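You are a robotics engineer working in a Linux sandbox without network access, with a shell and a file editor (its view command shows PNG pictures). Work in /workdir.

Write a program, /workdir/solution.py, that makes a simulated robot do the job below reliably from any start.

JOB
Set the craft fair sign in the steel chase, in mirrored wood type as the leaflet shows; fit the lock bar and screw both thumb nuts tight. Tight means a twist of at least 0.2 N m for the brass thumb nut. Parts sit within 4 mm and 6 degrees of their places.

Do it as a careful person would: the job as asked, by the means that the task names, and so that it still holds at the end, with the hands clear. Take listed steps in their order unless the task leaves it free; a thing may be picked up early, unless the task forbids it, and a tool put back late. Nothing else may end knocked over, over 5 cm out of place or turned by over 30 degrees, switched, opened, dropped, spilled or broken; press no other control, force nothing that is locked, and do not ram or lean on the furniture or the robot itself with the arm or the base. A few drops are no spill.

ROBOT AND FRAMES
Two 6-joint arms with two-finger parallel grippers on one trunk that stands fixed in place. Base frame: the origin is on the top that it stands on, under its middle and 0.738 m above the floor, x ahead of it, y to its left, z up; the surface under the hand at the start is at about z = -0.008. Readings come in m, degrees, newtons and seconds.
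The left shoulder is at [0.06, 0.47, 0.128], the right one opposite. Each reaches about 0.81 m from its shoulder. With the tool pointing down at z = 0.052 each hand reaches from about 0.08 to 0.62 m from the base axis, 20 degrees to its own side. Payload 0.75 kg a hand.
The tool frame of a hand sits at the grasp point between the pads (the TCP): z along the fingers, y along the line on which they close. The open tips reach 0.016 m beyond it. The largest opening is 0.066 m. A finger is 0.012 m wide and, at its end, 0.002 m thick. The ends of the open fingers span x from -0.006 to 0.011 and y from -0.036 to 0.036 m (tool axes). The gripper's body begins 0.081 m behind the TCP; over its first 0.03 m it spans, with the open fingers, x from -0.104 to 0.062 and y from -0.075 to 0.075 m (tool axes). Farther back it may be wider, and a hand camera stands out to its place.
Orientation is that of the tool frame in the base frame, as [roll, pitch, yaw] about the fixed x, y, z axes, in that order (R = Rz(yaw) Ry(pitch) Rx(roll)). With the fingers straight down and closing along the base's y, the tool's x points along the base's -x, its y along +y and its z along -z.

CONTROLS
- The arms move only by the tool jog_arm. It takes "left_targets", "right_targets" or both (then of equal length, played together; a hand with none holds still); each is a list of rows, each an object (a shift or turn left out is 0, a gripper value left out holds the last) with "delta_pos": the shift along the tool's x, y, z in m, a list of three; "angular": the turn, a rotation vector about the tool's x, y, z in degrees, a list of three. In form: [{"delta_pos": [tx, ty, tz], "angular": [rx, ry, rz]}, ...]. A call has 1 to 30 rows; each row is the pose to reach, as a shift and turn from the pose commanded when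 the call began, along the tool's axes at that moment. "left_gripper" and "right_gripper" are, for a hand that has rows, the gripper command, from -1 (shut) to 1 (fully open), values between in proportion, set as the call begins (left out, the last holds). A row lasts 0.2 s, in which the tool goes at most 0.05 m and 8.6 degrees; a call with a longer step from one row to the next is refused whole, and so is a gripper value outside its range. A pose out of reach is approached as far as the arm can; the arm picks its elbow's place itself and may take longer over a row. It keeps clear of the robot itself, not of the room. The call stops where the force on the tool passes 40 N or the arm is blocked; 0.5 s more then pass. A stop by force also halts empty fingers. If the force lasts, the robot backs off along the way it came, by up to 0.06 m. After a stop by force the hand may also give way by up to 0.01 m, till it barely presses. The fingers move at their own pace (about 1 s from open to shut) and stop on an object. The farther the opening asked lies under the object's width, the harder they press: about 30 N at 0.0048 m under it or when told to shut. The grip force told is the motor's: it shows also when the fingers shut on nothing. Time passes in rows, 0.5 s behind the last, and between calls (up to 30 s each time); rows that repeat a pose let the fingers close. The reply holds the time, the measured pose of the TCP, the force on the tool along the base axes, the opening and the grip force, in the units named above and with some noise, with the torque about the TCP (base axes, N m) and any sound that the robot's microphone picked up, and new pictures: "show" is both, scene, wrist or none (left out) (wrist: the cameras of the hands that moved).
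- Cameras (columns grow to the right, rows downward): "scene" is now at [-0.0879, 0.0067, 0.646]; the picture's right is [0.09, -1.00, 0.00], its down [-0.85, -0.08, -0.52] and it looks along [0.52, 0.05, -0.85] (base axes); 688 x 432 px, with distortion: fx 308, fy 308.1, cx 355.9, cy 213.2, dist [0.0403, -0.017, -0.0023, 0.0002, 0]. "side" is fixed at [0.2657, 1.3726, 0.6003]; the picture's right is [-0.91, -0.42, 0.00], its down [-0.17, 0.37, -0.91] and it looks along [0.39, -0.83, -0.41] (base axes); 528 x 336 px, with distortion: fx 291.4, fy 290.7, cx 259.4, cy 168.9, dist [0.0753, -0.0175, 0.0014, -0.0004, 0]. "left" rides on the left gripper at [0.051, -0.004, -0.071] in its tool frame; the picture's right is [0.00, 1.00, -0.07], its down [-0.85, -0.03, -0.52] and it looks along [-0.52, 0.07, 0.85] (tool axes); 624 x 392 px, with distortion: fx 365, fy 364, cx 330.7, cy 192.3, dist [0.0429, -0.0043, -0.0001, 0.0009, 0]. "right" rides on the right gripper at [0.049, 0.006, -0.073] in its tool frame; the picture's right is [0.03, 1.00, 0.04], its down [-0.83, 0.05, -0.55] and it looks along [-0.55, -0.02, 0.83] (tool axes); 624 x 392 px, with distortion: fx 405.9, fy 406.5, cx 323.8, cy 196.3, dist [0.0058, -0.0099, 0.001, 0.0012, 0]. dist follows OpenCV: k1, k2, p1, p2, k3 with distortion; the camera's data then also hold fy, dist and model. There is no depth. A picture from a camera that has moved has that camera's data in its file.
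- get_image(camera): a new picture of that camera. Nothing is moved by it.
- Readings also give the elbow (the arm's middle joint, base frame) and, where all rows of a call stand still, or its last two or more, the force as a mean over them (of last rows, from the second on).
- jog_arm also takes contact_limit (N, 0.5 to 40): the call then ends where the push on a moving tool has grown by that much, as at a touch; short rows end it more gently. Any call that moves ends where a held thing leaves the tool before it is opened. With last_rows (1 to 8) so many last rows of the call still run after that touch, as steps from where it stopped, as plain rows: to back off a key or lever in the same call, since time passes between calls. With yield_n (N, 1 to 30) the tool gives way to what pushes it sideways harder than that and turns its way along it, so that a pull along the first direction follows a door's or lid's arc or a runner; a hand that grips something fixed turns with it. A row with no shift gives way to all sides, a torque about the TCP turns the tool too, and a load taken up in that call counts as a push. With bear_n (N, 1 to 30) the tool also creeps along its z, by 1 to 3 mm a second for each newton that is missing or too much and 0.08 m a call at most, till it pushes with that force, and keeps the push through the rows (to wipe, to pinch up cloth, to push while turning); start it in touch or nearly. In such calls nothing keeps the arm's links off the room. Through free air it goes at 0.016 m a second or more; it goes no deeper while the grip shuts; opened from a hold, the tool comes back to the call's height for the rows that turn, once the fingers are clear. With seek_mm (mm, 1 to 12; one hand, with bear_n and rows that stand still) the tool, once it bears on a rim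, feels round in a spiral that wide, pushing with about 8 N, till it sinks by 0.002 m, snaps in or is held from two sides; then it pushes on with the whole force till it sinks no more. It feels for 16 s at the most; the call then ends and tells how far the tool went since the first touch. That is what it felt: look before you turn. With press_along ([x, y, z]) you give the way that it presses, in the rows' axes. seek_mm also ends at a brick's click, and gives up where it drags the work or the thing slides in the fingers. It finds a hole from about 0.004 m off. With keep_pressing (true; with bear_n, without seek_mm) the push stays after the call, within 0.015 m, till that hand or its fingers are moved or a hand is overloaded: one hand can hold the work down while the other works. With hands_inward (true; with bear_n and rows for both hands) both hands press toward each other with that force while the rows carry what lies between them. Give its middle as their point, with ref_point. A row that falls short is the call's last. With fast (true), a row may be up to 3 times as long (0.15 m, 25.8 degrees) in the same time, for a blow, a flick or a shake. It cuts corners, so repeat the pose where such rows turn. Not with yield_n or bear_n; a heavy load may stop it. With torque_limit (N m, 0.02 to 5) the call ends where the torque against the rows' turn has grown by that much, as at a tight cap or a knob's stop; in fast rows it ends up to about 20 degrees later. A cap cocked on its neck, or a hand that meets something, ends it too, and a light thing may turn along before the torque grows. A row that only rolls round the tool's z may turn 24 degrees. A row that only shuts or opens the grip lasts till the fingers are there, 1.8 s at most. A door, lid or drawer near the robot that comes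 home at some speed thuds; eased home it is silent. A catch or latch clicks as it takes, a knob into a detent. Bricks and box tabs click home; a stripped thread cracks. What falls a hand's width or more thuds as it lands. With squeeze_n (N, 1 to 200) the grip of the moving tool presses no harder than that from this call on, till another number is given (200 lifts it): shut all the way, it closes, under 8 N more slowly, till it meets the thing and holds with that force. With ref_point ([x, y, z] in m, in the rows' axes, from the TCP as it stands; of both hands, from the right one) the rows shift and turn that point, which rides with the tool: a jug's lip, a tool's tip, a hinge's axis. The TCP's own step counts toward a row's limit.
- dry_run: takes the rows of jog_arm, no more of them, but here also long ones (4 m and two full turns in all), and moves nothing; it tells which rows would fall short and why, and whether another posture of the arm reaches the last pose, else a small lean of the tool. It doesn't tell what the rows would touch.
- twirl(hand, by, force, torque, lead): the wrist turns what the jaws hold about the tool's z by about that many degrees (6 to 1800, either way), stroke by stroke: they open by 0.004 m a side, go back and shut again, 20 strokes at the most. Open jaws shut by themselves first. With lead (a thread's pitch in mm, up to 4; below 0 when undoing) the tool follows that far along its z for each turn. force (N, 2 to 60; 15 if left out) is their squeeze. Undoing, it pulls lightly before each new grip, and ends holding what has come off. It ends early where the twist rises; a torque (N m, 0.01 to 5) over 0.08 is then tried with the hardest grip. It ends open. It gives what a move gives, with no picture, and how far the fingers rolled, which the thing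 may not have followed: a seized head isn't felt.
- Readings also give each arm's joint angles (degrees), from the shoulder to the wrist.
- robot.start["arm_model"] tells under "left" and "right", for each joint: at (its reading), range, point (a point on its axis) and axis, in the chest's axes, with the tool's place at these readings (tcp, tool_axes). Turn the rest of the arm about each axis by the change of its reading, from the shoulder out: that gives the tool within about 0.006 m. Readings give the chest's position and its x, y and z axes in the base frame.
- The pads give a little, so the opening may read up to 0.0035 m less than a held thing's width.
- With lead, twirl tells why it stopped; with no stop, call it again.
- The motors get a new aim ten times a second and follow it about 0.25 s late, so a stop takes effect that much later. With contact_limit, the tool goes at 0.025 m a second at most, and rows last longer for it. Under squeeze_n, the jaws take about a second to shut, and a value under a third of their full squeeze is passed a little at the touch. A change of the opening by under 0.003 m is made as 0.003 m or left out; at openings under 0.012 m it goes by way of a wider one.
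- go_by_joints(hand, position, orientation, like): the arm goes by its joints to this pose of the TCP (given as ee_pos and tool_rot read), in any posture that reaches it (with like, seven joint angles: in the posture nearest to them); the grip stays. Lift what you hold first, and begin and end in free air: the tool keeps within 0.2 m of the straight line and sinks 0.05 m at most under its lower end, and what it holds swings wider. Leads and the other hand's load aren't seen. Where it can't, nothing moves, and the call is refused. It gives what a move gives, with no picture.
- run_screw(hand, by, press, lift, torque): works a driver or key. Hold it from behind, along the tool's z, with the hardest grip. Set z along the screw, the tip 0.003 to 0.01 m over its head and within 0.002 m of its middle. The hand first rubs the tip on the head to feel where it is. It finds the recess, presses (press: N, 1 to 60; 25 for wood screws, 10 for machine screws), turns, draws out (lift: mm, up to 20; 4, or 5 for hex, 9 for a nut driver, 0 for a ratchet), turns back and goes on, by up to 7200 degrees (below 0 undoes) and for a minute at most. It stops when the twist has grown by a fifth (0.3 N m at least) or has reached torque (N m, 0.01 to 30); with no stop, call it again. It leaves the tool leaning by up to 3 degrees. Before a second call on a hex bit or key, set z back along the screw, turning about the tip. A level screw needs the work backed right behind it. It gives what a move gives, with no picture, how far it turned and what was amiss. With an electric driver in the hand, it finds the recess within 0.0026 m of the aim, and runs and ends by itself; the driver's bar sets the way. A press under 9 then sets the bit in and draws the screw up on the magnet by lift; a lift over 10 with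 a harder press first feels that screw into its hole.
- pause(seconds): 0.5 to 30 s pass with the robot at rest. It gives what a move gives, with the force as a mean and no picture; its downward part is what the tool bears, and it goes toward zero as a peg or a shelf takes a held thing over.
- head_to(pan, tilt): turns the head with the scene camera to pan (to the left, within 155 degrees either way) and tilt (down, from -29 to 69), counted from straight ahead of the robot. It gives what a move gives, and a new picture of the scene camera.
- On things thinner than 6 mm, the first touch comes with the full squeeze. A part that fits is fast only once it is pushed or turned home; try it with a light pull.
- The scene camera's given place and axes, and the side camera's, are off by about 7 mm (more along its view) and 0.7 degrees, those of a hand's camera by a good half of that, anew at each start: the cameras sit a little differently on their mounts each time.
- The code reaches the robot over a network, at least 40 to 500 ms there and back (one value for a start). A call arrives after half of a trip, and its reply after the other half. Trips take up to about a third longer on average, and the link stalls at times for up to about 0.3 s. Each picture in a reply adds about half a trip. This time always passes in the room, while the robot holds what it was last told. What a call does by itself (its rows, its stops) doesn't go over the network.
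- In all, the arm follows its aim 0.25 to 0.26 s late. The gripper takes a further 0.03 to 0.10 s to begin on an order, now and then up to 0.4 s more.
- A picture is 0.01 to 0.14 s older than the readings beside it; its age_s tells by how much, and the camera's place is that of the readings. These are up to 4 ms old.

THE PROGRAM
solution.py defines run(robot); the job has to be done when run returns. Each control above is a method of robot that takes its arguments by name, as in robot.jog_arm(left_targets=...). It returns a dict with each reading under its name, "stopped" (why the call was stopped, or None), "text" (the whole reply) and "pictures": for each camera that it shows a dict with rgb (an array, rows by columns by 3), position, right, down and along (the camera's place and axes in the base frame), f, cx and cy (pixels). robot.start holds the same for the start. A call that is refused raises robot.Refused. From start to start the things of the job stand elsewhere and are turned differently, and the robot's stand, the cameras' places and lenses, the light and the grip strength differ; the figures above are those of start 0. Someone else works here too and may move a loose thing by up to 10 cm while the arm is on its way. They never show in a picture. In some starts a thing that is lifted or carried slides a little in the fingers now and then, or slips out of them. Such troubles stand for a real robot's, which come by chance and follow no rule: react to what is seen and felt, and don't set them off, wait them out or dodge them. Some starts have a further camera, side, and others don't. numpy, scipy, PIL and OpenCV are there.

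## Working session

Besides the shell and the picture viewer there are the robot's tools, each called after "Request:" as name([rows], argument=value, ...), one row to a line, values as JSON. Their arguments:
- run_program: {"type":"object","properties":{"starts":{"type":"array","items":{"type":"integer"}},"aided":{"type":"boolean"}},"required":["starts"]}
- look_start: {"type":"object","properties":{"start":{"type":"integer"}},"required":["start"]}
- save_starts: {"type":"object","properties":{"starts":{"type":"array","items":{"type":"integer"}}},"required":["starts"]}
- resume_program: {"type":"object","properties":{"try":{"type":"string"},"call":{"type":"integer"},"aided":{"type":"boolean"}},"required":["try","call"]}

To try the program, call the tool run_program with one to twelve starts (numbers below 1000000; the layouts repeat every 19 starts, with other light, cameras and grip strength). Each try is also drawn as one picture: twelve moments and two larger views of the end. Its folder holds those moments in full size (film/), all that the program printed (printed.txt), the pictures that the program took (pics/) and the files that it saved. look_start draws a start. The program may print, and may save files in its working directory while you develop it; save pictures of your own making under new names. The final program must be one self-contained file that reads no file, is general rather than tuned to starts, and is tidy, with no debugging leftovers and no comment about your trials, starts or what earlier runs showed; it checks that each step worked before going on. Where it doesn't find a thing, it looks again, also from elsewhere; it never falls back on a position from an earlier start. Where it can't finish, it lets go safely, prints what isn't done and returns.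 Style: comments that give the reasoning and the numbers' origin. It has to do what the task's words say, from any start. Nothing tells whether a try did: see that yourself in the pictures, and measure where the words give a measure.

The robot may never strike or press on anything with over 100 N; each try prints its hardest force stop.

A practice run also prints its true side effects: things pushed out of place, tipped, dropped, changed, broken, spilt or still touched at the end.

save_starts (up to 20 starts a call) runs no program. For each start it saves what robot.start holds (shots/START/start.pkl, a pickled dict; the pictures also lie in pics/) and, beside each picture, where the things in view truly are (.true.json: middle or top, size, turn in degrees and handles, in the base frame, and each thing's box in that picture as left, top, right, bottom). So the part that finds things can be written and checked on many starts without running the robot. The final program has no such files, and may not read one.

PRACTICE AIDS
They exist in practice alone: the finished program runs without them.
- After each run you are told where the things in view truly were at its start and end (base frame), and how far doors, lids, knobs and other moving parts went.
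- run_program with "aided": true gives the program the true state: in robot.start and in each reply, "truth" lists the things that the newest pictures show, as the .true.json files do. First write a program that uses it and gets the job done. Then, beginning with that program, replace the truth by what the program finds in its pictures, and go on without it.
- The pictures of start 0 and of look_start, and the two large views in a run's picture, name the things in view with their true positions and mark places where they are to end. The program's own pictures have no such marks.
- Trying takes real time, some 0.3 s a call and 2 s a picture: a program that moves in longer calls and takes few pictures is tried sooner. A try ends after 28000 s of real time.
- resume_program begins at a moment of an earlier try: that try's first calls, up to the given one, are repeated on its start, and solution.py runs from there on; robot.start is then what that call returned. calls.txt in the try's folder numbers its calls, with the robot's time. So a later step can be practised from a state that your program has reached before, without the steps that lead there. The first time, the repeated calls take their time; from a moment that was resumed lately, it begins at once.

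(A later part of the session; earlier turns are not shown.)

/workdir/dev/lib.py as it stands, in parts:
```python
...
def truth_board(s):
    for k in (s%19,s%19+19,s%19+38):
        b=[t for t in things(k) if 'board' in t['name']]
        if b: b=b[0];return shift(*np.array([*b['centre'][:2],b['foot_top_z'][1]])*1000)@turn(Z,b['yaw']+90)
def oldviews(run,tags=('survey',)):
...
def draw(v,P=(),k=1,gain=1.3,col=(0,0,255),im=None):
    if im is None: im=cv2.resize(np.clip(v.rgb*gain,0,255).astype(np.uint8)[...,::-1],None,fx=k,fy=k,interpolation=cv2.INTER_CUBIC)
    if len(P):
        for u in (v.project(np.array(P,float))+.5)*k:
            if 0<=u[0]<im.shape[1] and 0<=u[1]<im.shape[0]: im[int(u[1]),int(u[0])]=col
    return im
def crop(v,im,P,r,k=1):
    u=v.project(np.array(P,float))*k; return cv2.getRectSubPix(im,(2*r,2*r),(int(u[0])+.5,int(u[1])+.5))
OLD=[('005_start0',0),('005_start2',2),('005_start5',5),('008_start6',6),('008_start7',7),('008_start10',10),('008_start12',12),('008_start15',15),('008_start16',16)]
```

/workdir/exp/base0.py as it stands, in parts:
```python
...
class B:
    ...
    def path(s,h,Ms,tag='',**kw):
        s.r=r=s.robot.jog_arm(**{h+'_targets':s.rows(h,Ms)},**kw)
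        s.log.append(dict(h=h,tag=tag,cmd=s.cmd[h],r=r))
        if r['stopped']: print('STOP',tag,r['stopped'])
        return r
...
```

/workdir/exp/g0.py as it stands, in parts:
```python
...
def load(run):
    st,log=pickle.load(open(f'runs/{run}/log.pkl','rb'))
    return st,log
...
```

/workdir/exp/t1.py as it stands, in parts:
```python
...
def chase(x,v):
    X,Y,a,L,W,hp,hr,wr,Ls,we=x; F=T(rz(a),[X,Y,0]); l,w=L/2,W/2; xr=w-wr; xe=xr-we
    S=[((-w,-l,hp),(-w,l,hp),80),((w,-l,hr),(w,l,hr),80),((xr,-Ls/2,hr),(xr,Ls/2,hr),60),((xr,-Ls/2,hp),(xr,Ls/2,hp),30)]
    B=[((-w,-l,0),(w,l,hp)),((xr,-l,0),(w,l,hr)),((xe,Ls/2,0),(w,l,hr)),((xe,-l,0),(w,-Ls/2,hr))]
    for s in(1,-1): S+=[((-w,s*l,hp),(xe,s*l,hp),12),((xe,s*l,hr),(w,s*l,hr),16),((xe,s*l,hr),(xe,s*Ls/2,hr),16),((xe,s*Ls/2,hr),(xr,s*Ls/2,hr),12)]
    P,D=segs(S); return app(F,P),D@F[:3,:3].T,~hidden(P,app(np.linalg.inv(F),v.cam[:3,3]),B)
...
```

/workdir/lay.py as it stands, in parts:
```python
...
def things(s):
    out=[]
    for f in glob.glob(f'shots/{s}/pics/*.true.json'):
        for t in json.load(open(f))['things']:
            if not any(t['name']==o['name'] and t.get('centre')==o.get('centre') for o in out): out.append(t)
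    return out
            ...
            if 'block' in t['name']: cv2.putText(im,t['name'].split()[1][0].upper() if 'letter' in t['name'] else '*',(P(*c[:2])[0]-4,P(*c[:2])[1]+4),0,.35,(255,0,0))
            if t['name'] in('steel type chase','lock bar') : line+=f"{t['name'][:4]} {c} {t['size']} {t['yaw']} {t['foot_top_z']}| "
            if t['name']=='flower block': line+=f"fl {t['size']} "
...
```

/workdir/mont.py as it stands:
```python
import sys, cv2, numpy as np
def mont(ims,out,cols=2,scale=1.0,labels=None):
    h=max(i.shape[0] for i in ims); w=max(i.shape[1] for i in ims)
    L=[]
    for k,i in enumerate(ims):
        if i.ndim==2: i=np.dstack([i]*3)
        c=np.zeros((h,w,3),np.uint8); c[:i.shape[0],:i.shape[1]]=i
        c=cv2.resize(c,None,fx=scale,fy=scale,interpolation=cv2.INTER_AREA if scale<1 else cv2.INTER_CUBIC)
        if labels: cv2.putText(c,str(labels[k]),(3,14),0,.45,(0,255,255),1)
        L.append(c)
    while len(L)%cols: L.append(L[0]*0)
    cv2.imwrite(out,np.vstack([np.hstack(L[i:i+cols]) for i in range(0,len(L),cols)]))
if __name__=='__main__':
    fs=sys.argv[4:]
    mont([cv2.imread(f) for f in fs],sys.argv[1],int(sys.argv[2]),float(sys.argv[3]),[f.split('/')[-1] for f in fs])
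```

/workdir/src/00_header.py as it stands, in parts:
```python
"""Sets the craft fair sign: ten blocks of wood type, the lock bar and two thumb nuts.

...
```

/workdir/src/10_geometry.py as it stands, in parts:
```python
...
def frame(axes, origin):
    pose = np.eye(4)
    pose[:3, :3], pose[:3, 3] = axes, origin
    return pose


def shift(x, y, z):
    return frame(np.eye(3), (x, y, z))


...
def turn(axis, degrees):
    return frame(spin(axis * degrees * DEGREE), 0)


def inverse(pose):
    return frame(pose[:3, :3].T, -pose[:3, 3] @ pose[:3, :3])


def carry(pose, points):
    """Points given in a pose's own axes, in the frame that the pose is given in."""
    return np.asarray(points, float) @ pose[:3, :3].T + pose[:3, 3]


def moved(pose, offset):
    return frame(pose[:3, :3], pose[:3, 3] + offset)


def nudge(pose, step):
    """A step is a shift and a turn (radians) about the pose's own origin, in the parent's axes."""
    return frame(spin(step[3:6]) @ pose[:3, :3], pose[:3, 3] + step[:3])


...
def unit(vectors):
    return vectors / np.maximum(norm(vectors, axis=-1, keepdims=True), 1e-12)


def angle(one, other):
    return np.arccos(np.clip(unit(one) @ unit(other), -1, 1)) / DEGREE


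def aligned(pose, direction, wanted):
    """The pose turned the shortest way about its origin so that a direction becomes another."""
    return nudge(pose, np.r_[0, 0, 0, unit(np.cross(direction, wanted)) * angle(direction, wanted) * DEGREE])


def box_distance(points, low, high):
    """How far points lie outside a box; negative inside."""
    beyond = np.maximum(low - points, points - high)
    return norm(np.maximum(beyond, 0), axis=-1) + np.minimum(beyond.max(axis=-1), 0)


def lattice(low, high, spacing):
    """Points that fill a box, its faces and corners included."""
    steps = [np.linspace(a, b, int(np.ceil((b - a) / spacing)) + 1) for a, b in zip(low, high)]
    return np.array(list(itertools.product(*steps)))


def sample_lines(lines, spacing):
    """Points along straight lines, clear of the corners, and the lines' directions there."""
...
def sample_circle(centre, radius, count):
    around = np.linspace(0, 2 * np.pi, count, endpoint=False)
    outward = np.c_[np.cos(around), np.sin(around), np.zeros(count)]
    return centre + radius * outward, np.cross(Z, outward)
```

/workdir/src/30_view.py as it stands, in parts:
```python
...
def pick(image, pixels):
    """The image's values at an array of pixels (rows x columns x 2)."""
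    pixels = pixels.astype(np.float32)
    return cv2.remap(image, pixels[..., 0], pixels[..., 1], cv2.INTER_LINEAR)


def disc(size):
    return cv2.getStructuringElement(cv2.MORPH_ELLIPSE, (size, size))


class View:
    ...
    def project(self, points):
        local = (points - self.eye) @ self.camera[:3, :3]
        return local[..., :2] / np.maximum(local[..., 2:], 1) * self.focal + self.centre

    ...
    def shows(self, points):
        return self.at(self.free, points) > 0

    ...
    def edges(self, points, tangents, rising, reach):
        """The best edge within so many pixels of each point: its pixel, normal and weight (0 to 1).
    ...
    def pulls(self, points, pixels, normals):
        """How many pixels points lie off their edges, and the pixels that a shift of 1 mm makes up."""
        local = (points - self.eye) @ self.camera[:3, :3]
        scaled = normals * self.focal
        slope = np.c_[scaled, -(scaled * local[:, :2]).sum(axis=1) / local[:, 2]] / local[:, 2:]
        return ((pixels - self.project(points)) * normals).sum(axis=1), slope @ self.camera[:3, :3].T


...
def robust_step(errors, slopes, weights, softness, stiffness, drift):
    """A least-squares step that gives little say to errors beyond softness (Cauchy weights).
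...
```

```bash
cd /workdir && python3 -c "
from lay import *
for s in range(19): print(s,[(t['size'],t['foot_top_z']) for t in things(s) if 'nut' in t['name']][:2],[t['size'][0] for t in things(s) if 'chase' in t['name']])
" | head -9
cat > src/50_parts.py <<'EOF'
# ------------------------------------------------------------------------------------------------
# The parts
# ------------------------------------------------------------------------------------------------

# The line as the leaflet shows it, from left to right with the rail at the top. Type reads
# backward, so it prints CRAFT * FAIR. The leaflet's steps (FAIR, flower, CRAFT) run the same way.
LINE = "RIAF*TFARC"

# All sizes below are measured in close pictures. A set is larger or smaller by some percent as a
# whole; that scale is measured on the chase.
BLOCK_LENGTH, BLOCK_WOOD, BLOCK_TOP = 34, 19.5, 22
BLOCK_WIDTHS = {"R": 26.5, "I": 13.15, "A": 28.3, "F": 20.85, "*": 31.2, "T": 22.7, "C": 24.6}
# In the chase's frame x points to the rail and y to the start of the line.
CHASE_HALF = (39.65, 181.3)
PLATE_TOP, RAIL_TOP, RAIL_FACE, END_BLOCK_FACE, SLOT_END = 8.7, 18.3, 21.4, -10.9, 122.85
STUD_X, STUD_Y, STUD_TOP, STUD_RADIUS = -24.35, 162.5, 31.15, 3
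BAR_HALF, BAR_TOP, BAR_HOLE = (10.42, 179.45), 11.3, 3.3
NUT_RADIUS, NUT_TOP, NUT_HOLE = 11.5, 15, 2.75


def arc(radii, first, last):
    return [(radii[0] * np.cos(a), radii[1] * np.sin(a)) for a in np.radians(np.linspace(first, last, 13))]


def petals():
    shape = ((-30, 9.3), (-21, 12), (-8, 13.55), (8, 13.55), (21, 12))
    return [(-r * np.sin((a + k) * DEGREE), r * np.cos((a + k) * DEGREE)) for k in range(0, 360, 60) for a, r in shape]


# The raised, mirrored signs, y toward the letter's top: rims run anticlockwise, holes clockwise.
GLYPHS = {
    "R": [[(11.4, 14.4), (-2, 14.4), (-5.4, 13.3), (-8, 11), (-9.4, 7.4), (-9.3, 3.6), (-7.4, -0.3), (-4.7, -2.9),
           (-10.3, -14.4), (-5.1, -14.4), (0.9, -3.9), (6.6, -3.9), (6.6, -14.4), (11.4, -14.4)],
          [(-3, 7.9), (-1, 9.5), (6.6, 9.5), (6.6, 1.3), (-1, 1.3), (-3.3, 2.9), (-4.1, 5.2)]],
    "I": [[(3.6, 14.4), (-3.6, 14.4), (-3.6, -14.4), (3.6, -14.4)]],
    "A": [[(3, 14.4), (-3, 14.4), (-11.8, -14.4), (-7, -14.4), (-4.6, -7), (4.6, -7), (7, -14.4), (11.8, -14.4)],
          [(0, 7), (2.8, -2.2), (-2.8, -2.2)]],
    "F": [[(8.4, 14.4), (-8, 14.4), (-8, 9.7), (3.8, 9.7), (3.8, 0.9), (-7.8, 0.9), (-7.8, -3.9), (3.8, -3.9),
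           (3.8, -14.4), (8.4, -14.4)]],
    "*": [petals()],
    "T": [[(9.3, 14.4), (-9.3, 14.4), (-9.3, 9.7), (-2.4, 9.7), (-2.4, -14.4), (2.4, -14.4), (2.4, 9.7), (9.3, 9.7)]],
    "C": [arc((10.2, 14.4), -152, 152) + arc((5.5, 9.7), 148, -148)],
}


def box_lines(low, high, eye):
    """The edges of a box that belong to a face turned to the eye."""
    bounds = np.array([low, high], float)
    facing = np.array([eye < bounds[0], eye > bounds[1]])
    lines = []
    for along, one, other in ((0, 1, 2), (1, 2, 0), (2, 0, 1)):
        for i, j in itertools.product((0, 1), repeat=2):
            if facing[i, one] or facing[j, other]:
                line = bounds.copy()
                line[:, one], line[:, other] = bounds[i, one], bounds[j, other]
                lines.append(line)
    return lines


def join_outlines(plain, dark=()):
    """Points, tangents, and whether it is dark to their left, of both kinds of sampled outlines."""
    points, tangents = (np.vstack(column) for column in zip(*plain, *dark))
    return points, tangents, np.arange(len(points)) >= sum(len(piece[0]) for piece in plain)


class Block:
    """Like the other shapes, it has its origin in the middle of its underside."""

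    def __init__(self, sign):
        self.sign, self.width = sign, BLOCK_WIDTHS[sign]
        self.name = "flower" if sign == "*" else f"letter {sign}"
        self.reversible = sign in "I*"
        self.high = np.array([self.width / 2, BLOCK_LENGTH / 2, BLOCK_WOOD])
        self.low = self.high * (-1, -1, 0)
        self.boxes = [(self.low, self.high + (BLOCK_TOP - BLOCK_WOOD) * Z)]
        loops = [np.c_[loop, np.zeros(len(loop))] for loop in GLYPHS[sign]]
        self.rim, self.tangents = sample_lines([(loop[k - 1], loop[k]) for loop in loops for k in range(len(loop))], 1.2)
        self.print = np.zeros((400, 400), np.uint8)
        cv2.fillPoly(self.print, [(10 * loop[:, :2] + 200).round().astype(np.int32) for loop in loops], 1)

    def inked(self, points):
        cells = np.clip(10 * points[..., :2] + 200.5, 0, 399).astype(int)
        return self.print[cells[..., 1], cells[..., 0]]

    def outline(self, eye):
        # The sign's walls are dark too: where one faces the eye, the wood begins at its foot.
        wall = (np.cross(self.tangents, Z) * (eye - self.rim)).sum(axis=1) > 0
        sign = self.rim + np.outer(np.where(wall, BLOCK_WOOD, BLOCK_TOP), Z), self.tangents
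        legible = unit(eye - BLOCK_TOP * Z)[2] > 0.35
        return join_outlines([sample_lines(box_lines(self.low, self.high, eye), 2.5)], [sign] * int(legible))


class Chase:
    name = "chase"
    boxes = [np.array(box) for box in (
        ((-CHASE_HALF[0], -CHASE_HALF[1], 0), (*CHASE_HALF, PLATE_TOP)),
        ((RAIL_FACE, -CHASE_HALF[1], 0), (*CHASE_HALF, RAIL_TOP)),
        ((END_BLOCK_FACE, SLOT_END, 0), (*CHASE_HALF, RAIL_TOP)),
        ((END_BLOCK_FACE, -CHASE_HALF[1], 0), (CHASE_HALF[0], -SLOT_END, RAIL_TOP)),
        *(((STUD_X - STUD_RADIUS, y - STUD_RADIUS, 0), (STUD_X + STUD_RADIUS, y + STUD_RADIUS, STUD_TOP))
          for y in (STUD_Y, -STUD_Y)))]

    @staticmethod
    def outline(eye):
        x, y = CHASE_HALF
        top = [(x, 0), (x, y), (END_BLOCK_FACE, y), (END_BLOCK_FACE, SLOT_END), (RAIL_FACE, SLOT_END), (RAIL_FACE, 0)]
        plate = [(-x, 0), (-x, y), (END_BLOCK_FACE, y)]
        half = np.array([((*a, z), (*b, z)) for path, z in ((top, RAIL_TOP), (plate, PLATE_TOP))
                         for a, b in zip(path, path[1:])])
        return join_outlines([sample_lines([*half, *(half * (1, -1, 1))], 3)])


class Bar:
    name = "lock bar"
    high = np.array([*BAR_HALF, BAR_TOP])
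    low = high * (-1, -1, 0)
    boxes = [(low, high)]

    def outline(self, eye):
        mouths = [np.array([0, y, BAR_TOP * (eye[2] > 0)]) for y in (STUD_Y, -STUD_Y)]
        holes = [sample_circle(mouth, BAR_HOLE, 24) for mouth in mouths if abs(unit(eye - mouth)[2]) > 0.4]
        return join_outlines([sample_lines(box_lines(self.low, self.high, eye), 3)], holes)


class Nut:
    name = "thumb nut"
    boxes = [np.array([(-NUT_RADIUS, -NUT_RADIUS, 0), (NUT_RADIUS, NUT_RADIUS, NUT_TOP)])]

    @staticmethod
    def outline(eye):
        return join_outlines([sample_circle(NUT_TOP * Z, NUT_RADIUS, 40)], [sample_circle(NUT_TOP * Z, NUT_HOLE, 20)])


BLOCKS = {sign: Block(sign) for sign in GLYPHS}
CHASE, BAR, NUT = Chase(), Bar(), Nut()


@dataclass(eq=False)
class Part:
    """A shape at a pose. Support is the share of its outline that the pictures bore out."""

    shape: object
    pose: np.ndarray
    scale: float
    support: float = 0

    def point(self, nominal):
        return carry(self.pose, self.scale * np.array(nominal))

    @property
    def middle(self):
        return self.point(np.mean(self.shape.boxes[0], axis=0))

    @property
    def lean(self):
        return angle(self.pose[:3, 2], Z)

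    def distance(self, points):
        local = carry(inverse(self.pose), points)
        return np.min([box_distance(local, self.scale * low, self.scale * high) for low, high in self.shape.boxes], axis=0)

    def outline(self, view):
        """The part of its outline that lies in the free part of a picture."""
        points, tangents, rising = self.shape.outline(carry(inverse(self.pose), view.eye) / self.scale)
        shown = view.shows(self.point(points))
        return self.point(points[shown]), tangents[shown] @ self.pose[:3, :3].T, rising[shown]


# How far a part may be from its first guess: along and about (degrees) its own axes, and in scale.
LYING = (10, 10, 0, 0, 0, 10, 0)
LOOSE = (10, 10, 10, 15, 15, 15, 0)
RESIZED = (10, 10, 0, 0, 0, 10, 0.05)


def fit(part, views, freedom=LYING, reaches=(3, 2, 1, 0.7)):
    """The part moved till its outline lies on the pictures' edges, sought within reaches (mm)."""
    guess, part = part, replace(part, support=0)
    axes = np.eye(7)
    axes[:6, :6] = np.kron(np.eye(2), part.pose[:3, :3])
    spread = np.maximum(freedom, 1e-5) * np.repeat([1, DEGREE, 1], (3, 3, 1))
    stiffness = axes / spread**2 @ axes.T
    for reach in reaches:
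        rows = []
        for view in views:
            points, tangents, rising = part.outline(view)
            if len(points) < 12:
                continue
            within = max(2, round(reach * view.focal[0] / np.median(norm(points - view.eye, axis=1))))
            pixels, normals, weights = view.edges(points, tangents, rising, within)
            errors, slopes = view.pulls(points, pixels, normals)
            levers = points - part.pose[:3, 3]
            slopes = np.c_[slopes, np.cross(levers, slopes), (levers * slopes).sum(axis=1)]
            rows.append(np.c_[weights, errors / within, slopes / within])
        if not rows:
            return replace(guess, support=0)
        rows = np.vstack(rows)
        weights, errors, slopes = rows[:, 0], rows[:, 1], rows[:, 2:]
        drift = np.r_[gap(guess.pose, part.pose), part.scale - guess.scale]
        step, _ = robust_step(errors, slopes, weights, 0.2, stiffness, drift)
        support = np.mean(weights * np.exp(-((errors - slopes @ step) / 0.5) ** 2))
        part = Part(part.shape, nudge(part.pose, step), part.scale + step[6], support)
    return part


def best(parts):
    return max(parts, key=lambda part: part.support, default=None)


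def distinct(parts, distance):
    """The best supported of each group of parts that lie on one spot."""
    kept = []
    for part in sorted(parts, key=lambda part: -part.support):
        if all(norm(part.middle - other.middle) > distance for other in kept):
            kept.append(part)
    return kept
EOF
cat > src/55_find.py <<'EOF'
# ------------------------------------------------------------------------------------------------
# Finding the parts
# ------------------------------------------------------------------------------------------------

# The bench as a map of 2 mm cells: the board and a margin as wide as a part may be moved.
CELL = 2
BENCH = np.stack(np.meshgrid(*(np.arange(-half - 130, half + 130, CELL) for half in BOARD), [0.0], indexing="ij"),
                 axis=-1)[:, :, 0]
ON_BOARD = (abs(BENCH[..., :2]) < BLUE_FACE).all(axis=2)


def from_above(view, image, height):
    """An image as a map of the bench at a height, and where it is seen at under 55 degrees."""
    cells = BENCH + height * Z
    pixels = view.project(cells)
    return pick(image, pixels), (pick(view.free, pixels) > 0) & (unit(view.eye - cells)[..., 2] > 0.57)


def colour_map(views, height, test):
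    """The cells of which most views show a tint (green and blue over red) that passes the test."""
    votes = np.zeros(BENCH.shape[:2])
    for view in views:
        tint, seen = from_above(view, view.tint, height)
        votes += seen * np.where(test(tint[..., 0], tint[..., 1]), 1, -0.9)
    return votes > 0


def patches(cells):
    """The connected patches of a map, each as its cells' places, the largest first."""
    count, labels = cv2.connectedComponents(cv2.morphologyEx(cells.astype(np.uint8), cv2.MORPH_OPEN, disc(3)))
    return sorted((BENCH[labels == label] for label in range(1, count)), key=len, reverse=True)


def long_pose(patch):
    """The middle of a long patch with y along it, to the left, and its length."""
    corners = cv2.boxPoints(cv2.minAreaRect(patch[:, :2].astype(np.float32)))
    along = max(corners[1] - corners[0], corners[2] - corners[1], key=norm)
    along = along * np.copysign(1, along[1])
    return shift(*corners.mean(axis=0), 0) @ turn(Z, np.arctan2(-along[0], along[1]) / DEGREE), norm(along)


def ground(point):
    return 0 if (abs(point[:2]) < BOARD).all() else TABLE


def find_chase(views):
    steel = colour_map(views, 13, lambda green, blue: (blue > -0.22) & (blue < BLUE) & (abs(green) < 0.15))
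    found = []
    for patch in patches(cv2.morphologyEx((steel & ON_BOARD).astype(np.uint8), cv2.MORPH_OPEN, disc(11)))[:1]:
        pose, length = long_pose(patch)
        scale = np.clip(length / (2 * CHASE_HALF[1]), 0.95, 1.07)
        for way in (0, 180):
            found.append(fit(Part(CHASE, pose @ turn(Z, way), scale), views, RESIZED, (10, 7, 4, 2, 1, 1)))
    return best(part for part in found if part.support > 0.4)


def find_bar(views, scale):
    """The bar, lying flat or on its edge, on the board or on the table."""
    found = []
    for patch in patches(colour_map(views, 7, lambda green, blue: (green < -0.36) & (blue < -0.5)))[:3]:
        pose, length = long_pose(patch)
        if length < 250:
            continue
        pose = moved(pose, ground(pose[:3, 3]) * Z)
        on_edge = pose @ shift(-scale * BAR_TOP / 2, 0, scale * BAR_HALF[0]) @ turn(Y, 90)
        for guess, freedom in ((pose, LYING), (on_edge, (0, 10, 10, 10, 0, 0, 0))):
            for aside in (-4, 0, 4):
                part = Part(BAR, moved(guess, aside * pose[:3, 0]), scale)
                found.append(fit(fit(part, views, (0, 20, 0, 0, 0, 0, 0), (10, 5)), views, freedom))
    return best(part for part in found if part.support > 0.35)


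def find_nuts(views, scale):
    """Brass has less blue to its green than any wood; how much less depends on the camera."""
    found = []
    for view in views:
        tint, seen = from_above(view, view.tint, NUT_TOP)
        spots = []
        for limit in (-1.2, -0.9, -0.7, -0.45):
            for patch in patches(seen & (tint[..., 1] - tint[..., 0] < limit) & (tint[..., 0] > -0.36)):
                spot = patch.mean(axis=0)
                if 250 < len(patch) * CELL**2 < 900 and norm(patch - spot, axis=1).max() < 22:
                    spots += [spot] * all(norm(spot - other) > 3 for other in spots)
        for spot in spots:
            # Its side shows too and draws the patch toward the camera, by half its height.
            spot = spot + (spot - view.eye) * (1, 1, 0) * NUT_TOP / 3 / view.eye[2]
            found.append(fit(Part(NUT, shift(*spot[:2], ground(spot)), scale), [view]))
    return distinct([part for part in found if part.support > 0.6], 15)


class GlyphBank:
    """Small pictures of each sign at each turn and slant, as seen along the line of sight."""

    SIZE, STEP, SLIDE = 30, 1.5, 5

    def __init__(self):
        slants = [(0, 0), *((30, a) for a in range(0, 180, 45)), *((48, a) for a in range(0, 180, 30))]
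        fine = self._plane(3 * self.SIZE, self.STEP / 3)
        self.entries, faces, prints = [], [], []
        for shape, (slant, way) in itertools.product(BLOCKS.values(), slants):
            for yaw in range(0, 180 if shape.reversible else 360, 15):
                axes = (turn(Z, way) @ turn(X, slant) @ turn(Z, yaw - way))[:3, :3]
                points = fine @ np.linalg.inv(axes[:2, :2]).T
                self.entries.append((shape, axes))
                faces.append(self._shrunk((abs(points) < shape.high[:2]).all(axis=2)) > 0.7)
                prints.append(-self._shrunk(shape.inked(points)))
        self.faces = np.array(faces, np.float32)
        self.areas = self.faces.sum(axis=1)
        prints = self.faces * (prints - ((self.faces * prints).sum(axis=1) / self.areas)[:, None])
        self.prints = unit(prints).astype(np.float32)

    @staticmethod
    def _plane(count, step):
        return np.stack(np.meshgrid(*2 * [step * (np.arange(count) - (count - 1) / 2)]), axis=-1)

    @staticmethod
    def _shrunk(image):
        return cv2.GaussianBlur(image.astype(np.float32), (0, 0), 1.6)[1::3, 1::3].ravel()

    def guesses(self, view, spot, scale):
        """The blocks whose sign best correlates with the picture round a spot."""
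        toward = unit(view.eye - spot)
        right = unit(np.cross(toward, view.camera[:3, 1]))
        sight = np.c_[right, np.cross(toward, right), toward]
        plane = spot + self._plane(3 * (self.SIZE + 2 * self.SLIDE), scale * self.STEP / 3) @ sight[:, :2].T
        # In green the red flower is as dark as the ink.
        patch = cv2.blur(pick(view.rgb, view.project(plane))[..., 1], (3, 3))[1::3, 1::3]
        windows = np.lib.stride_tricks.sliding_window_view(patch - patch.mean(), (self.SIZE, self.SIZE))
        windows = windows.reshape(-1, self.SIZE**2)
        spread = windows**2 @ self.faces.T - (windows @ self.faces.T) ** 2 / self.areas
        match = windows @ self.prints.T / np.sqrt(np.maximum(spread, 0) + 25 * self.areas)
        slides = self._plane(2 * self.SLIDE + 1, scale * self.STEP).reshape(-1, 2) @ sight[:, :2].T
        peaks = match.max(axis=0)
        tried = []
        for index in np.argsort(-peaks)[:40]:
            shape, axes = self.entries[index]
            if peaks[index] < max(0.6, peaks.max() - 0.12) or shape in tried:
                continue
            tried.append(shape)
            face = spot + slides[match[:, index].argmax()]
            # A slant toward the camera and one away from it look alike; and most blocks lie level.
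            mirror = np.diag([1, 1, -1])
            up = unit(np.cross(Z, np.cross(sight @ axes[:, 1], toward)))
            for rotation in (np.c_[np.cross(up, Z), up, Z], sight @ axes, sight @ mirror @ axes @ mirror):
                # The flower repeats every 60 degrees, but its block does not.
                for yaw in (0, 60, 120) if shape.sign == "*" else (0,):
                    yield Part(shape, frame(rotation, face) @ shift(0, 0, -scale * 21) @ turn(Z, yaw), scale)


@functools.cache
def glyph_bank():
    return GlyphBank()


def likeness(block, view):
    """The correlation of the picture with the ink and the wood that the block would show."""
    shape = block.shape
    eye = carry(inverse(block.pose), view.eye) / block.scale - BLOCK_TOP * Z
    if unit(eye)[2] < 0.35:
        return 0
    face = lattice(shape.high * (-1, -1, 1) + (1, 1, 0), shape.high - (1, 1, 0), 1.2)
    wall = eye / eye[2] * (BLOCK_TOP - BLOCK_WOOD)
    ink = np.mean([np.max([shape.inked(face + near + k * wall) for k in (0, 0.5, 1)], axis=0)
                   for near in 0.6 * np.array([X, Y, -X, -Y])], axis=0)
    shown = view.shows(block.point(face))
    if shown.mean() < 0.7:
        return 0
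    green = view.at(view.rgb, block.point(face[shown]))[:, 1]
    return -np.cov(ink[shown], green)[0, 1] / np.sqrt(ink[shown].var() * (green.var() + 25))


def levelled(part, views, heights):
    """The part refitted as lying flat, if it nearly does so at one of the heights."""
    height = min(heights, key=lambda z: abs(z - part.pose[2, 3]))
    if part.lean > 12 or abs(height - part.pose[2, 3]) > 6:
        return part
    face = part.point(BLOCK_TOP * Z)
    pose = aligned(part.pose, part.pose[:3, 2], Z)
    pose[:3, 3] = views[0].hit(views[0].project(face), height + part.scale * BLOCK_TOP) - part.scale * BLOCK_TOP * Z
    flat = fit(replace(part, pose=pose), views, LYING, (2, 1, 0.7))
    return flat if flat.support > part.support - 0.06 else part


def block_at(view, spot, scale):
    """The block whose sign the picture shows round a spot, if any."""
    found = [fit(guess, [view], LOOSE, (3, 2, 1.5, 1, 0.7)) for guess in glyph_bank().guesses(view, spot, scale)]
    scores = [likeness(block, view) for block in found]
    ranked = [(2 * score + block.support - block.lean / 1000, k)
              for k, (block, score) in enumerate(zip(found, scores)) if score > 0.8 and block.support > 0.5]
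    return found[max(ranked)[1]] if ranked else None


def find_blocks(view, scale):
    """The blocks whose sign a picture shows. In blue, both inks are darker than all around them."""
    rgb, seen = from_above(view, view.rgb, 16)
    blue = np.log(rgb[..., 2] + 4)
    dark = cv2.morphologyEx(blue, cv2.MORPH_BLACKHAT, np.ones((13, 13))) > 0.5
    wood = rgb[..., 0] > 1.15 * rgb[..., 2] + 8
    ink = cv2.GaussianBlur((dark & seen).astype(np.float32), (0, 0), 4)
    peaks = (ink == cv2.dilate(ink, disc(7))) & (ink > 0.2) & (cv2.blur(wood.astype(np.float32), (15, 15)) > 0.15)
    found = [block_at(view, spot + 16 * Z, scale) for spot in BENCH[peaks & seen]]
    return distinct(filter(None, found), 10)
EOF
cat > dev/t_find.py <<'EOF'
exec(open('/workdir/dev/lib.py').read())
def yawof(p): return np.degrees(np.arctan2(p.pose[1,0],p.pose[0,0]))
def cached(run):
    f=f'/workdir/v/views_{run}.pkl'
    if not os.path.exists(f):
        V,L=oldviews(run,('tilted','oblique','close'))
        for v in V: v.__dict__.pop('tint',None)
        pickle.dump((V,L),open(f,'wb'))
    return pickle.load(open(f,'rb'))
def tparts(s,T=None):
    I=inverse(truth_board(s)); b=np.degrees(np.arctan2(I[1,0],I[0,0]))
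    return [(t['name'],carry(I,np.array(t['centre'])*1000),t['yaw']+b,t['tilt']) for t in (T or things(s)) if 'yaw' in t]
if __name__=='__main__':
  for run,s in OLD:
    V,L=cached(run);S=[v for v in V if v.tag=='survey'];T=tparts(s)
    def near(p):
        t=min(T,key=lambda t:norm((t[1]-p.middle)[:2])+1e3*('board' in t[0]));return t,p.middle-t[1]
    t0=time.time();c=find_chase(S);b=find_bar(S,c.scale);N=find_nuts(S,1.0)
    print(run,'t%.1f'%(time.time()-t0),'chase %.3f sup %.2f'%(c.scale,c.support),near(c)[1][:2],round(yawof(c)-near(c)[0][2]),'| bar %.2f'%b.support,near(b)[1],round(b.lean),'| nuts',[(round(float(n.support),2),near(n)[1][:2]) for n in N])
    t0=time.time();B=[(p,v) for v in S for p in find_blocks(v,c.scale)]
    out={}
    for p,v in B:
        t,d=near(p); out.setdefault((t[0][7].upper() if 'letter' in t[0] else t[0][:3],round(t[1][1]),t[3]),[]).append('%s d%.0f y%.0f l%.0f s%.2f k%.2f'%(p.shape.sign,norm(d),(yawof(p)-t[2]+180)%360-180,p.lean,p.support,likeness(p,v)))
    print('   blocks t%.1f'%(time.time()-t0),len(out))
    if len(sys.argv)>1 and str(s) in sys.argv[1:]:
        for k in out: print('     ',k,' | '.join(out[k]))
EOF
python3 dev/t_find.py 0 2 10 15
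```

```text
0 [([0.024, 0.023, 0.015], [0.004, 0.019]), ([0.024, 0.023, 0.015], [0.004, 0.019])] [0.359]
1 [([0.024, 0.023, 0.015], [0.003, 0.018]), ([0.024, 0.023, 0.015], [0.003, 0.018])] [0.355]
2 [([0.024, 0.023, 0.015], [0.011, 0.027]), ([0.024, 0.023, 0.015], [0.011, 0.027])] [0.366]
3 [([0.024, 0.023, 0.015], [0.01, 0.025]), ([0.024, 0.023, 0.015], [0.01, 0.025])] [0.364]
4 [([0.024, 0.023, 0.015], [0.003, 0.018]), ([0.024, 0.023, 0.015], [0.003, 0.018])] [0.365]
5 [([0.025, 0.024, 0.016], [0.011, 0.026]), ([0.025, 0.024, 0.016], [0.011, 0.026])] [0.38]
6 [([0.024, 0.023, 0.015], [0.011, 0.026]), ([0.024, 0.023, 0.015], [0.011, 0.026])] [0.365]
7 [([0.025, 0.023, 0.015], [0.006, 0.021]), ([0.025, 0.023, 0.015], [0.006, 0.021])] [0.369]
8 [([0.025, 0.024, 0.016], [0.007, 0.023]), ([0.025, 0.024, 0.016], [0.007, 0.023])] [0.381]
005_start0 t1.7 chase 0.989 sup 0.88 [-0.6  -0.15] 90 | bar 0.67 [-0.48 -0.09  0.59] 0 | nuts [(0.95, array([-1.19,  0.84])), (0.95, array([-0.5 ,  0.63]))]
   blocks t5.9 9
      ('F', 403, 0) F d5 y-0 l13 s0.90 k0.95
      ('A', 243, 0) A d2 y-1 l2 s0.88 k0.94 | A d3 y0 l1 s0.82 k0.93 | A d3 y1 l2 s0.88 k0.96 | A d3 y-0 l1 s0.83 k0.96
      ('C', 324, 0) C d3 y0 l2 s0.84 k0.91
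      ('I', 364, 0) I d2 y-0 l3 s0.84 k0.98
      ('T', 248, 0) T d3 y0 l1 s0.83 k0.95 | T d10 y2 l44 s0.77 k0.93
      ('bra', 194, 0) I d9 y-41 l79 s0.59 k0.81
      ('A', -382, 0) A d1 y0 l1 s0.92 k0.96 | A d2 y0 l1 s0.85 k0.95
      ('F', -321, 0) F d1 y1 l1 s0.87 k0.96 | F d2 y0 l10 s0.96 k0.95 | F d1 y1 l1 s0.84 k0.96
      ('R', -364, 0) R d1 y-0 l1 s0.84 k0.94
005_start2 t1.7 chase 1.008 sup 0.91 [-0.38  0.3 ] 90 | bar 0.68 [-0.56 -0.11 -0.31] 0 | nuts [(0.99, array([0.04, 0.9 ])), (0.99, array([-0.36,  0.1 ]))]
   blocks t7.7 11
      ('T', 373, 0) T d2 y1 l2 s0.95 k0.96 | T d3 y-0 l3 s0.90 k0.96 | T d3 y0 l0 s0.92 k0.95
      ('C', 346, 0) C d3 y-0 l19 s0.77 k0.89
      ('F', 222, 0) F d2 y1 l3 s0.97 k0.92
      ('R', 229, 0) R d2 y0 l2 s0.88 k0.95 | R d2 y-0 l1 s0.78 k0.92
      ('I', 275, 32) I d2 y180 l32 s0.86 k0.94
      ('R', -93, 0) R d5 y-0 l2 s0.71 k0.95
      ('typ', -33, 0) I d206 y-97 l50 s0.70 k0.87
      ('F', -330, 0) F d4 y2 l2 s0.91 k0.94 | F d2 y1 l1 s0.92 k0.95 | F d2 y1 l1 s0.91 k0.95
      ('A', -271, 0) A d1 y-0 l1 s0.87 k0.96 | A d2 y-0 l1 s0.86 k0.95 | A d2 y0 l1 s0.87 k0.96
      ('A', -269, 0) A d3 y0 l1 s0.86 k0.95 | A d2 y0 l1 s0.87 k0.96 | A d2 y0 l1 s0.88 k0.95 | A d1 y0 l1 s0.85 k0.96 | A d4 y0 l1 s0.83 k0.95
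      ('flo', -376, 0) * d4 y1 l1 s0.77 k0.95 | * d2 y1 l0 s0.78 k0.96
005_start5 t2.4 chase 1.044 sup 0.84 [0.03 0.75] 90 | bar 0.88 [ 0.42  1.16 -0.1 ] 0 | nuts [(0.93, array([-1.35,  0.02])), (0.86, array([ 1.3, -0.8]))]
   blocks t7.4 10
008_start6 t1.5 chase 1.003 sup 0.90 [-0.14  0.12] 90 | bar 0.73 [  0.62 -20.85  -0.33] 0 | nuts [(0.99, array([-0.08, -0.11])), (0.97, array([0.74, 0.26]))]
   blocks t5.3 9
008_start7 t1.9 chase 1.016 sup 0.86 [0.1  0.78] 90 | bar 0.89 [0.27 0.56 0.74] 0 | nuts [(0.99, array([-0.51,  0.1 ])), (0.93, array([ 1.19, -1.18]))]
   blocks t7.2 11Traceback (most recent call last):
  File "/workdir/dev/t_find.py", line 19, in <module>
    print(run,'t%.1f'%(time.time()-t0),'chase %.3f sup %.2f'%(c.scale,c.support),near(c)[1][:2],round(yawof(c)-near(c)[0][2]),'| bar %.2f'%b.support,near(b)[1],round(b.lean),'| nuts',[(round(float(n.support),2),near(n)[1][:2]) for n in N])
                                                                                                                                           ^^^^^^^^^
AttributeError: 'NoneType' object has no attribute 'support'
```

```bash
cd /workdir && cat > dev/t.py <<'EOF'
__name__='x';exec(open('/workdir/dev/t_find.py').read())
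ims=[]
for run,s in(('008_start10',10),('008_start6',6)):
    V,L=cached(run);S=[v for v in V if v.tag=='survey'];T=tparts(s);t=[t for t in T if 'bar' in t[0]][0];print(t)
    m=colour_map(S, 7, lambda green, blue: (green < -0.36) & (blue < -0.5))
    print([(len(p),long_pose(p)[0][:3,3],long_pose(p)[1]) for p in patches(m)[:3]])
    ims.append(m[::-1,::-1].astype(np.uint8)*255)
    for v in S:
        if v.shows([t[1]+150*Y,t[1]-150*Y]).any(): ims.append(draw(v)[::-1,::-1])
mont(ims[:9],'v/a.png',3,.8)
EOF
python3 dev/t.py
```

```text
('lock bar', array([-192.,   -3.,   -1.]), np.float64(-90.0), 90)
[(5503, array([ 43., 518.,   0.]), np.float32(326.0)), (1976, array([-184.2 ,   -1.94,    0.  ]), np.float32(380.01315)), (876, array([257.52, 507.25,   0.  ]), np.float32(84.64147))]
('lock bar', array([-135.06,    0.71,    6.  ]), np.float64(91.0), 0)
[(1807, array([-133.54,  -26.96,    0.  ]), np.float32(306.5202)), (443, array([ 81.27, 521.5 ,   0.  ]), np.float32(76.78711)), (344, array([-14.23, 521.1 ,   0.  ]), np.float32(74.732376))]
```

View /workdir/v/a.png

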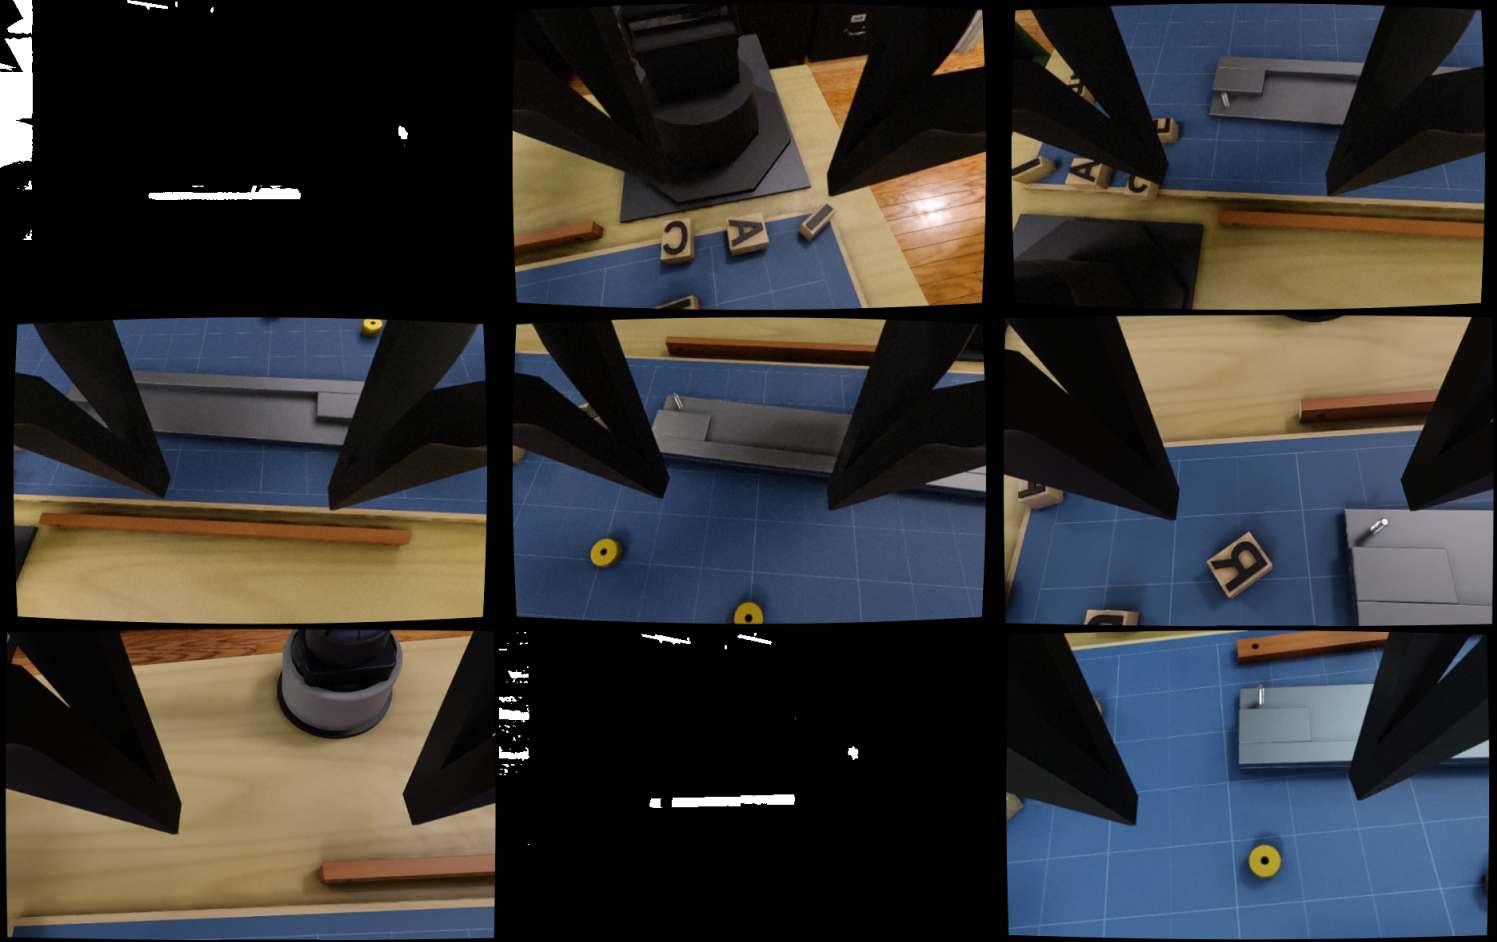

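```bash
cd /workdir && python3 - <<'EOF'
import re
p='src/55_find.py';s=open(p).read()
a=s.index('def find_bar');b=s.index('def find_nuts')
s=s[:a]+'''def find_bar(views, scale):
    """The bar, flat or on its edge. It is the reddest wood, but glare can pale a stretch of it."""
    found = []
    for limit in (-0.42, -0.35, -0.28):
        red = colour_map(views, 7, lambda green, blue: (green < limit) & (blue < limit))
        for patch in patches(cv2.morphologyEx(red.astype(np.uint8), cv2.MORPH_CLOSE, np.ones((1, 21)))):
            pose, length = long_pose(patch)
            if not 250 < length < 450 or len(patch) * CELL**2 > 45 * length:
                continue
            # One end of the patch or the other is an end of the bar.
            for aside, end in itertools.product((-3, 3), (1, -1)):
                flat = pose @ shift(aside, end * (length / 2 - scale * BAR_HALF[1]), ground(pose[:3, 3]))
                on_edge = flat @ shift(-scale * BAR_TOP / 2, 0, scale * BAR_HALF[0]) @ turn(Y, 90)
                for guess, freedom in ((flat, LYING), (on_edge, ON_SIDE)):
                    found.append(fit(Part(BAR, guess, scale), views, freedom, (6, 4, 2, 1, 1)))
        if found and best(found).support > 0.6:
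            break
    return best(part for part in found if part.support > 0.3)


'''+s[b:]
s=s.replace('''    green = view.at(view.rgb, block.point(face[shown]))[:, 1]
    return''','''    red, green, blue = view.at(view.rgb, block.point(face[shown])).T
    wood = ink[shown] < 0.5
    # The wood is warm in colour and some three times as bright as the ink.
    if wood.all() or not wood.any() or blue[wood].mean() > 0.85 * red[wood].mean():
        return 0
    if green[wood].mean() < 1.5 * green[~wood].mean():
        return 0
    return''')
open(p,'w').write(s)
p='src/50_parts.py';s=open(p).read()
s=s.replace("LOOSE = ","ON_SIDE = (0, 10, 10, 10, 0, 0, 0)\nLOOSE = ",1)
open(p,'w').write(s)
EOF
cat > dev/t.py <<'EOF'
__name__='x';exec(open('/workdir/dev/t_find.py').read())
ims=[]
for run,s in(('008_start10',10),('005_start0',0)):
    V,L=cached(run);S=[v for v in V if v.tag=='survey'];T=tparts(s);t=[t for t in T if 'bar' in t[0]][0];print(t)
    c=find_chase(S);b=find_bar(S,c.scale);print(c.scale,c.support,b and (b.support,b.middle,b.lean))
    for v in S:
      for e in(1,-1):
        P=b.point([0,e*160,5])
        if v.shows([P]).any(): ims.append(crop(v,draw(v,b.outline(v)[0],3,col=(0,255,0)),P,120,3))
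mont(ims[:15],'v/a.png',5,1)
EOF
python3 dev/t.py
```

```text
('lock bar', array([-192.,   -3.,   -1.]), np.float64(-90.0), 90)
1.0524471419884 0.9094900992289487 (np.float64(0.35603983449275006), array([-190.26,   -3.24,   -1.03]), np.float64(89.99999999976208))
('lock bar', array([-134.18,   -0.02,    5.  ]), np.float64(91.0), 0)
0.9885936778304422 0.8819995157194573 (np.float64(0.6715893878884295), array([-134.67,   -0.12,    5.59]), np.float64(0.0))
```

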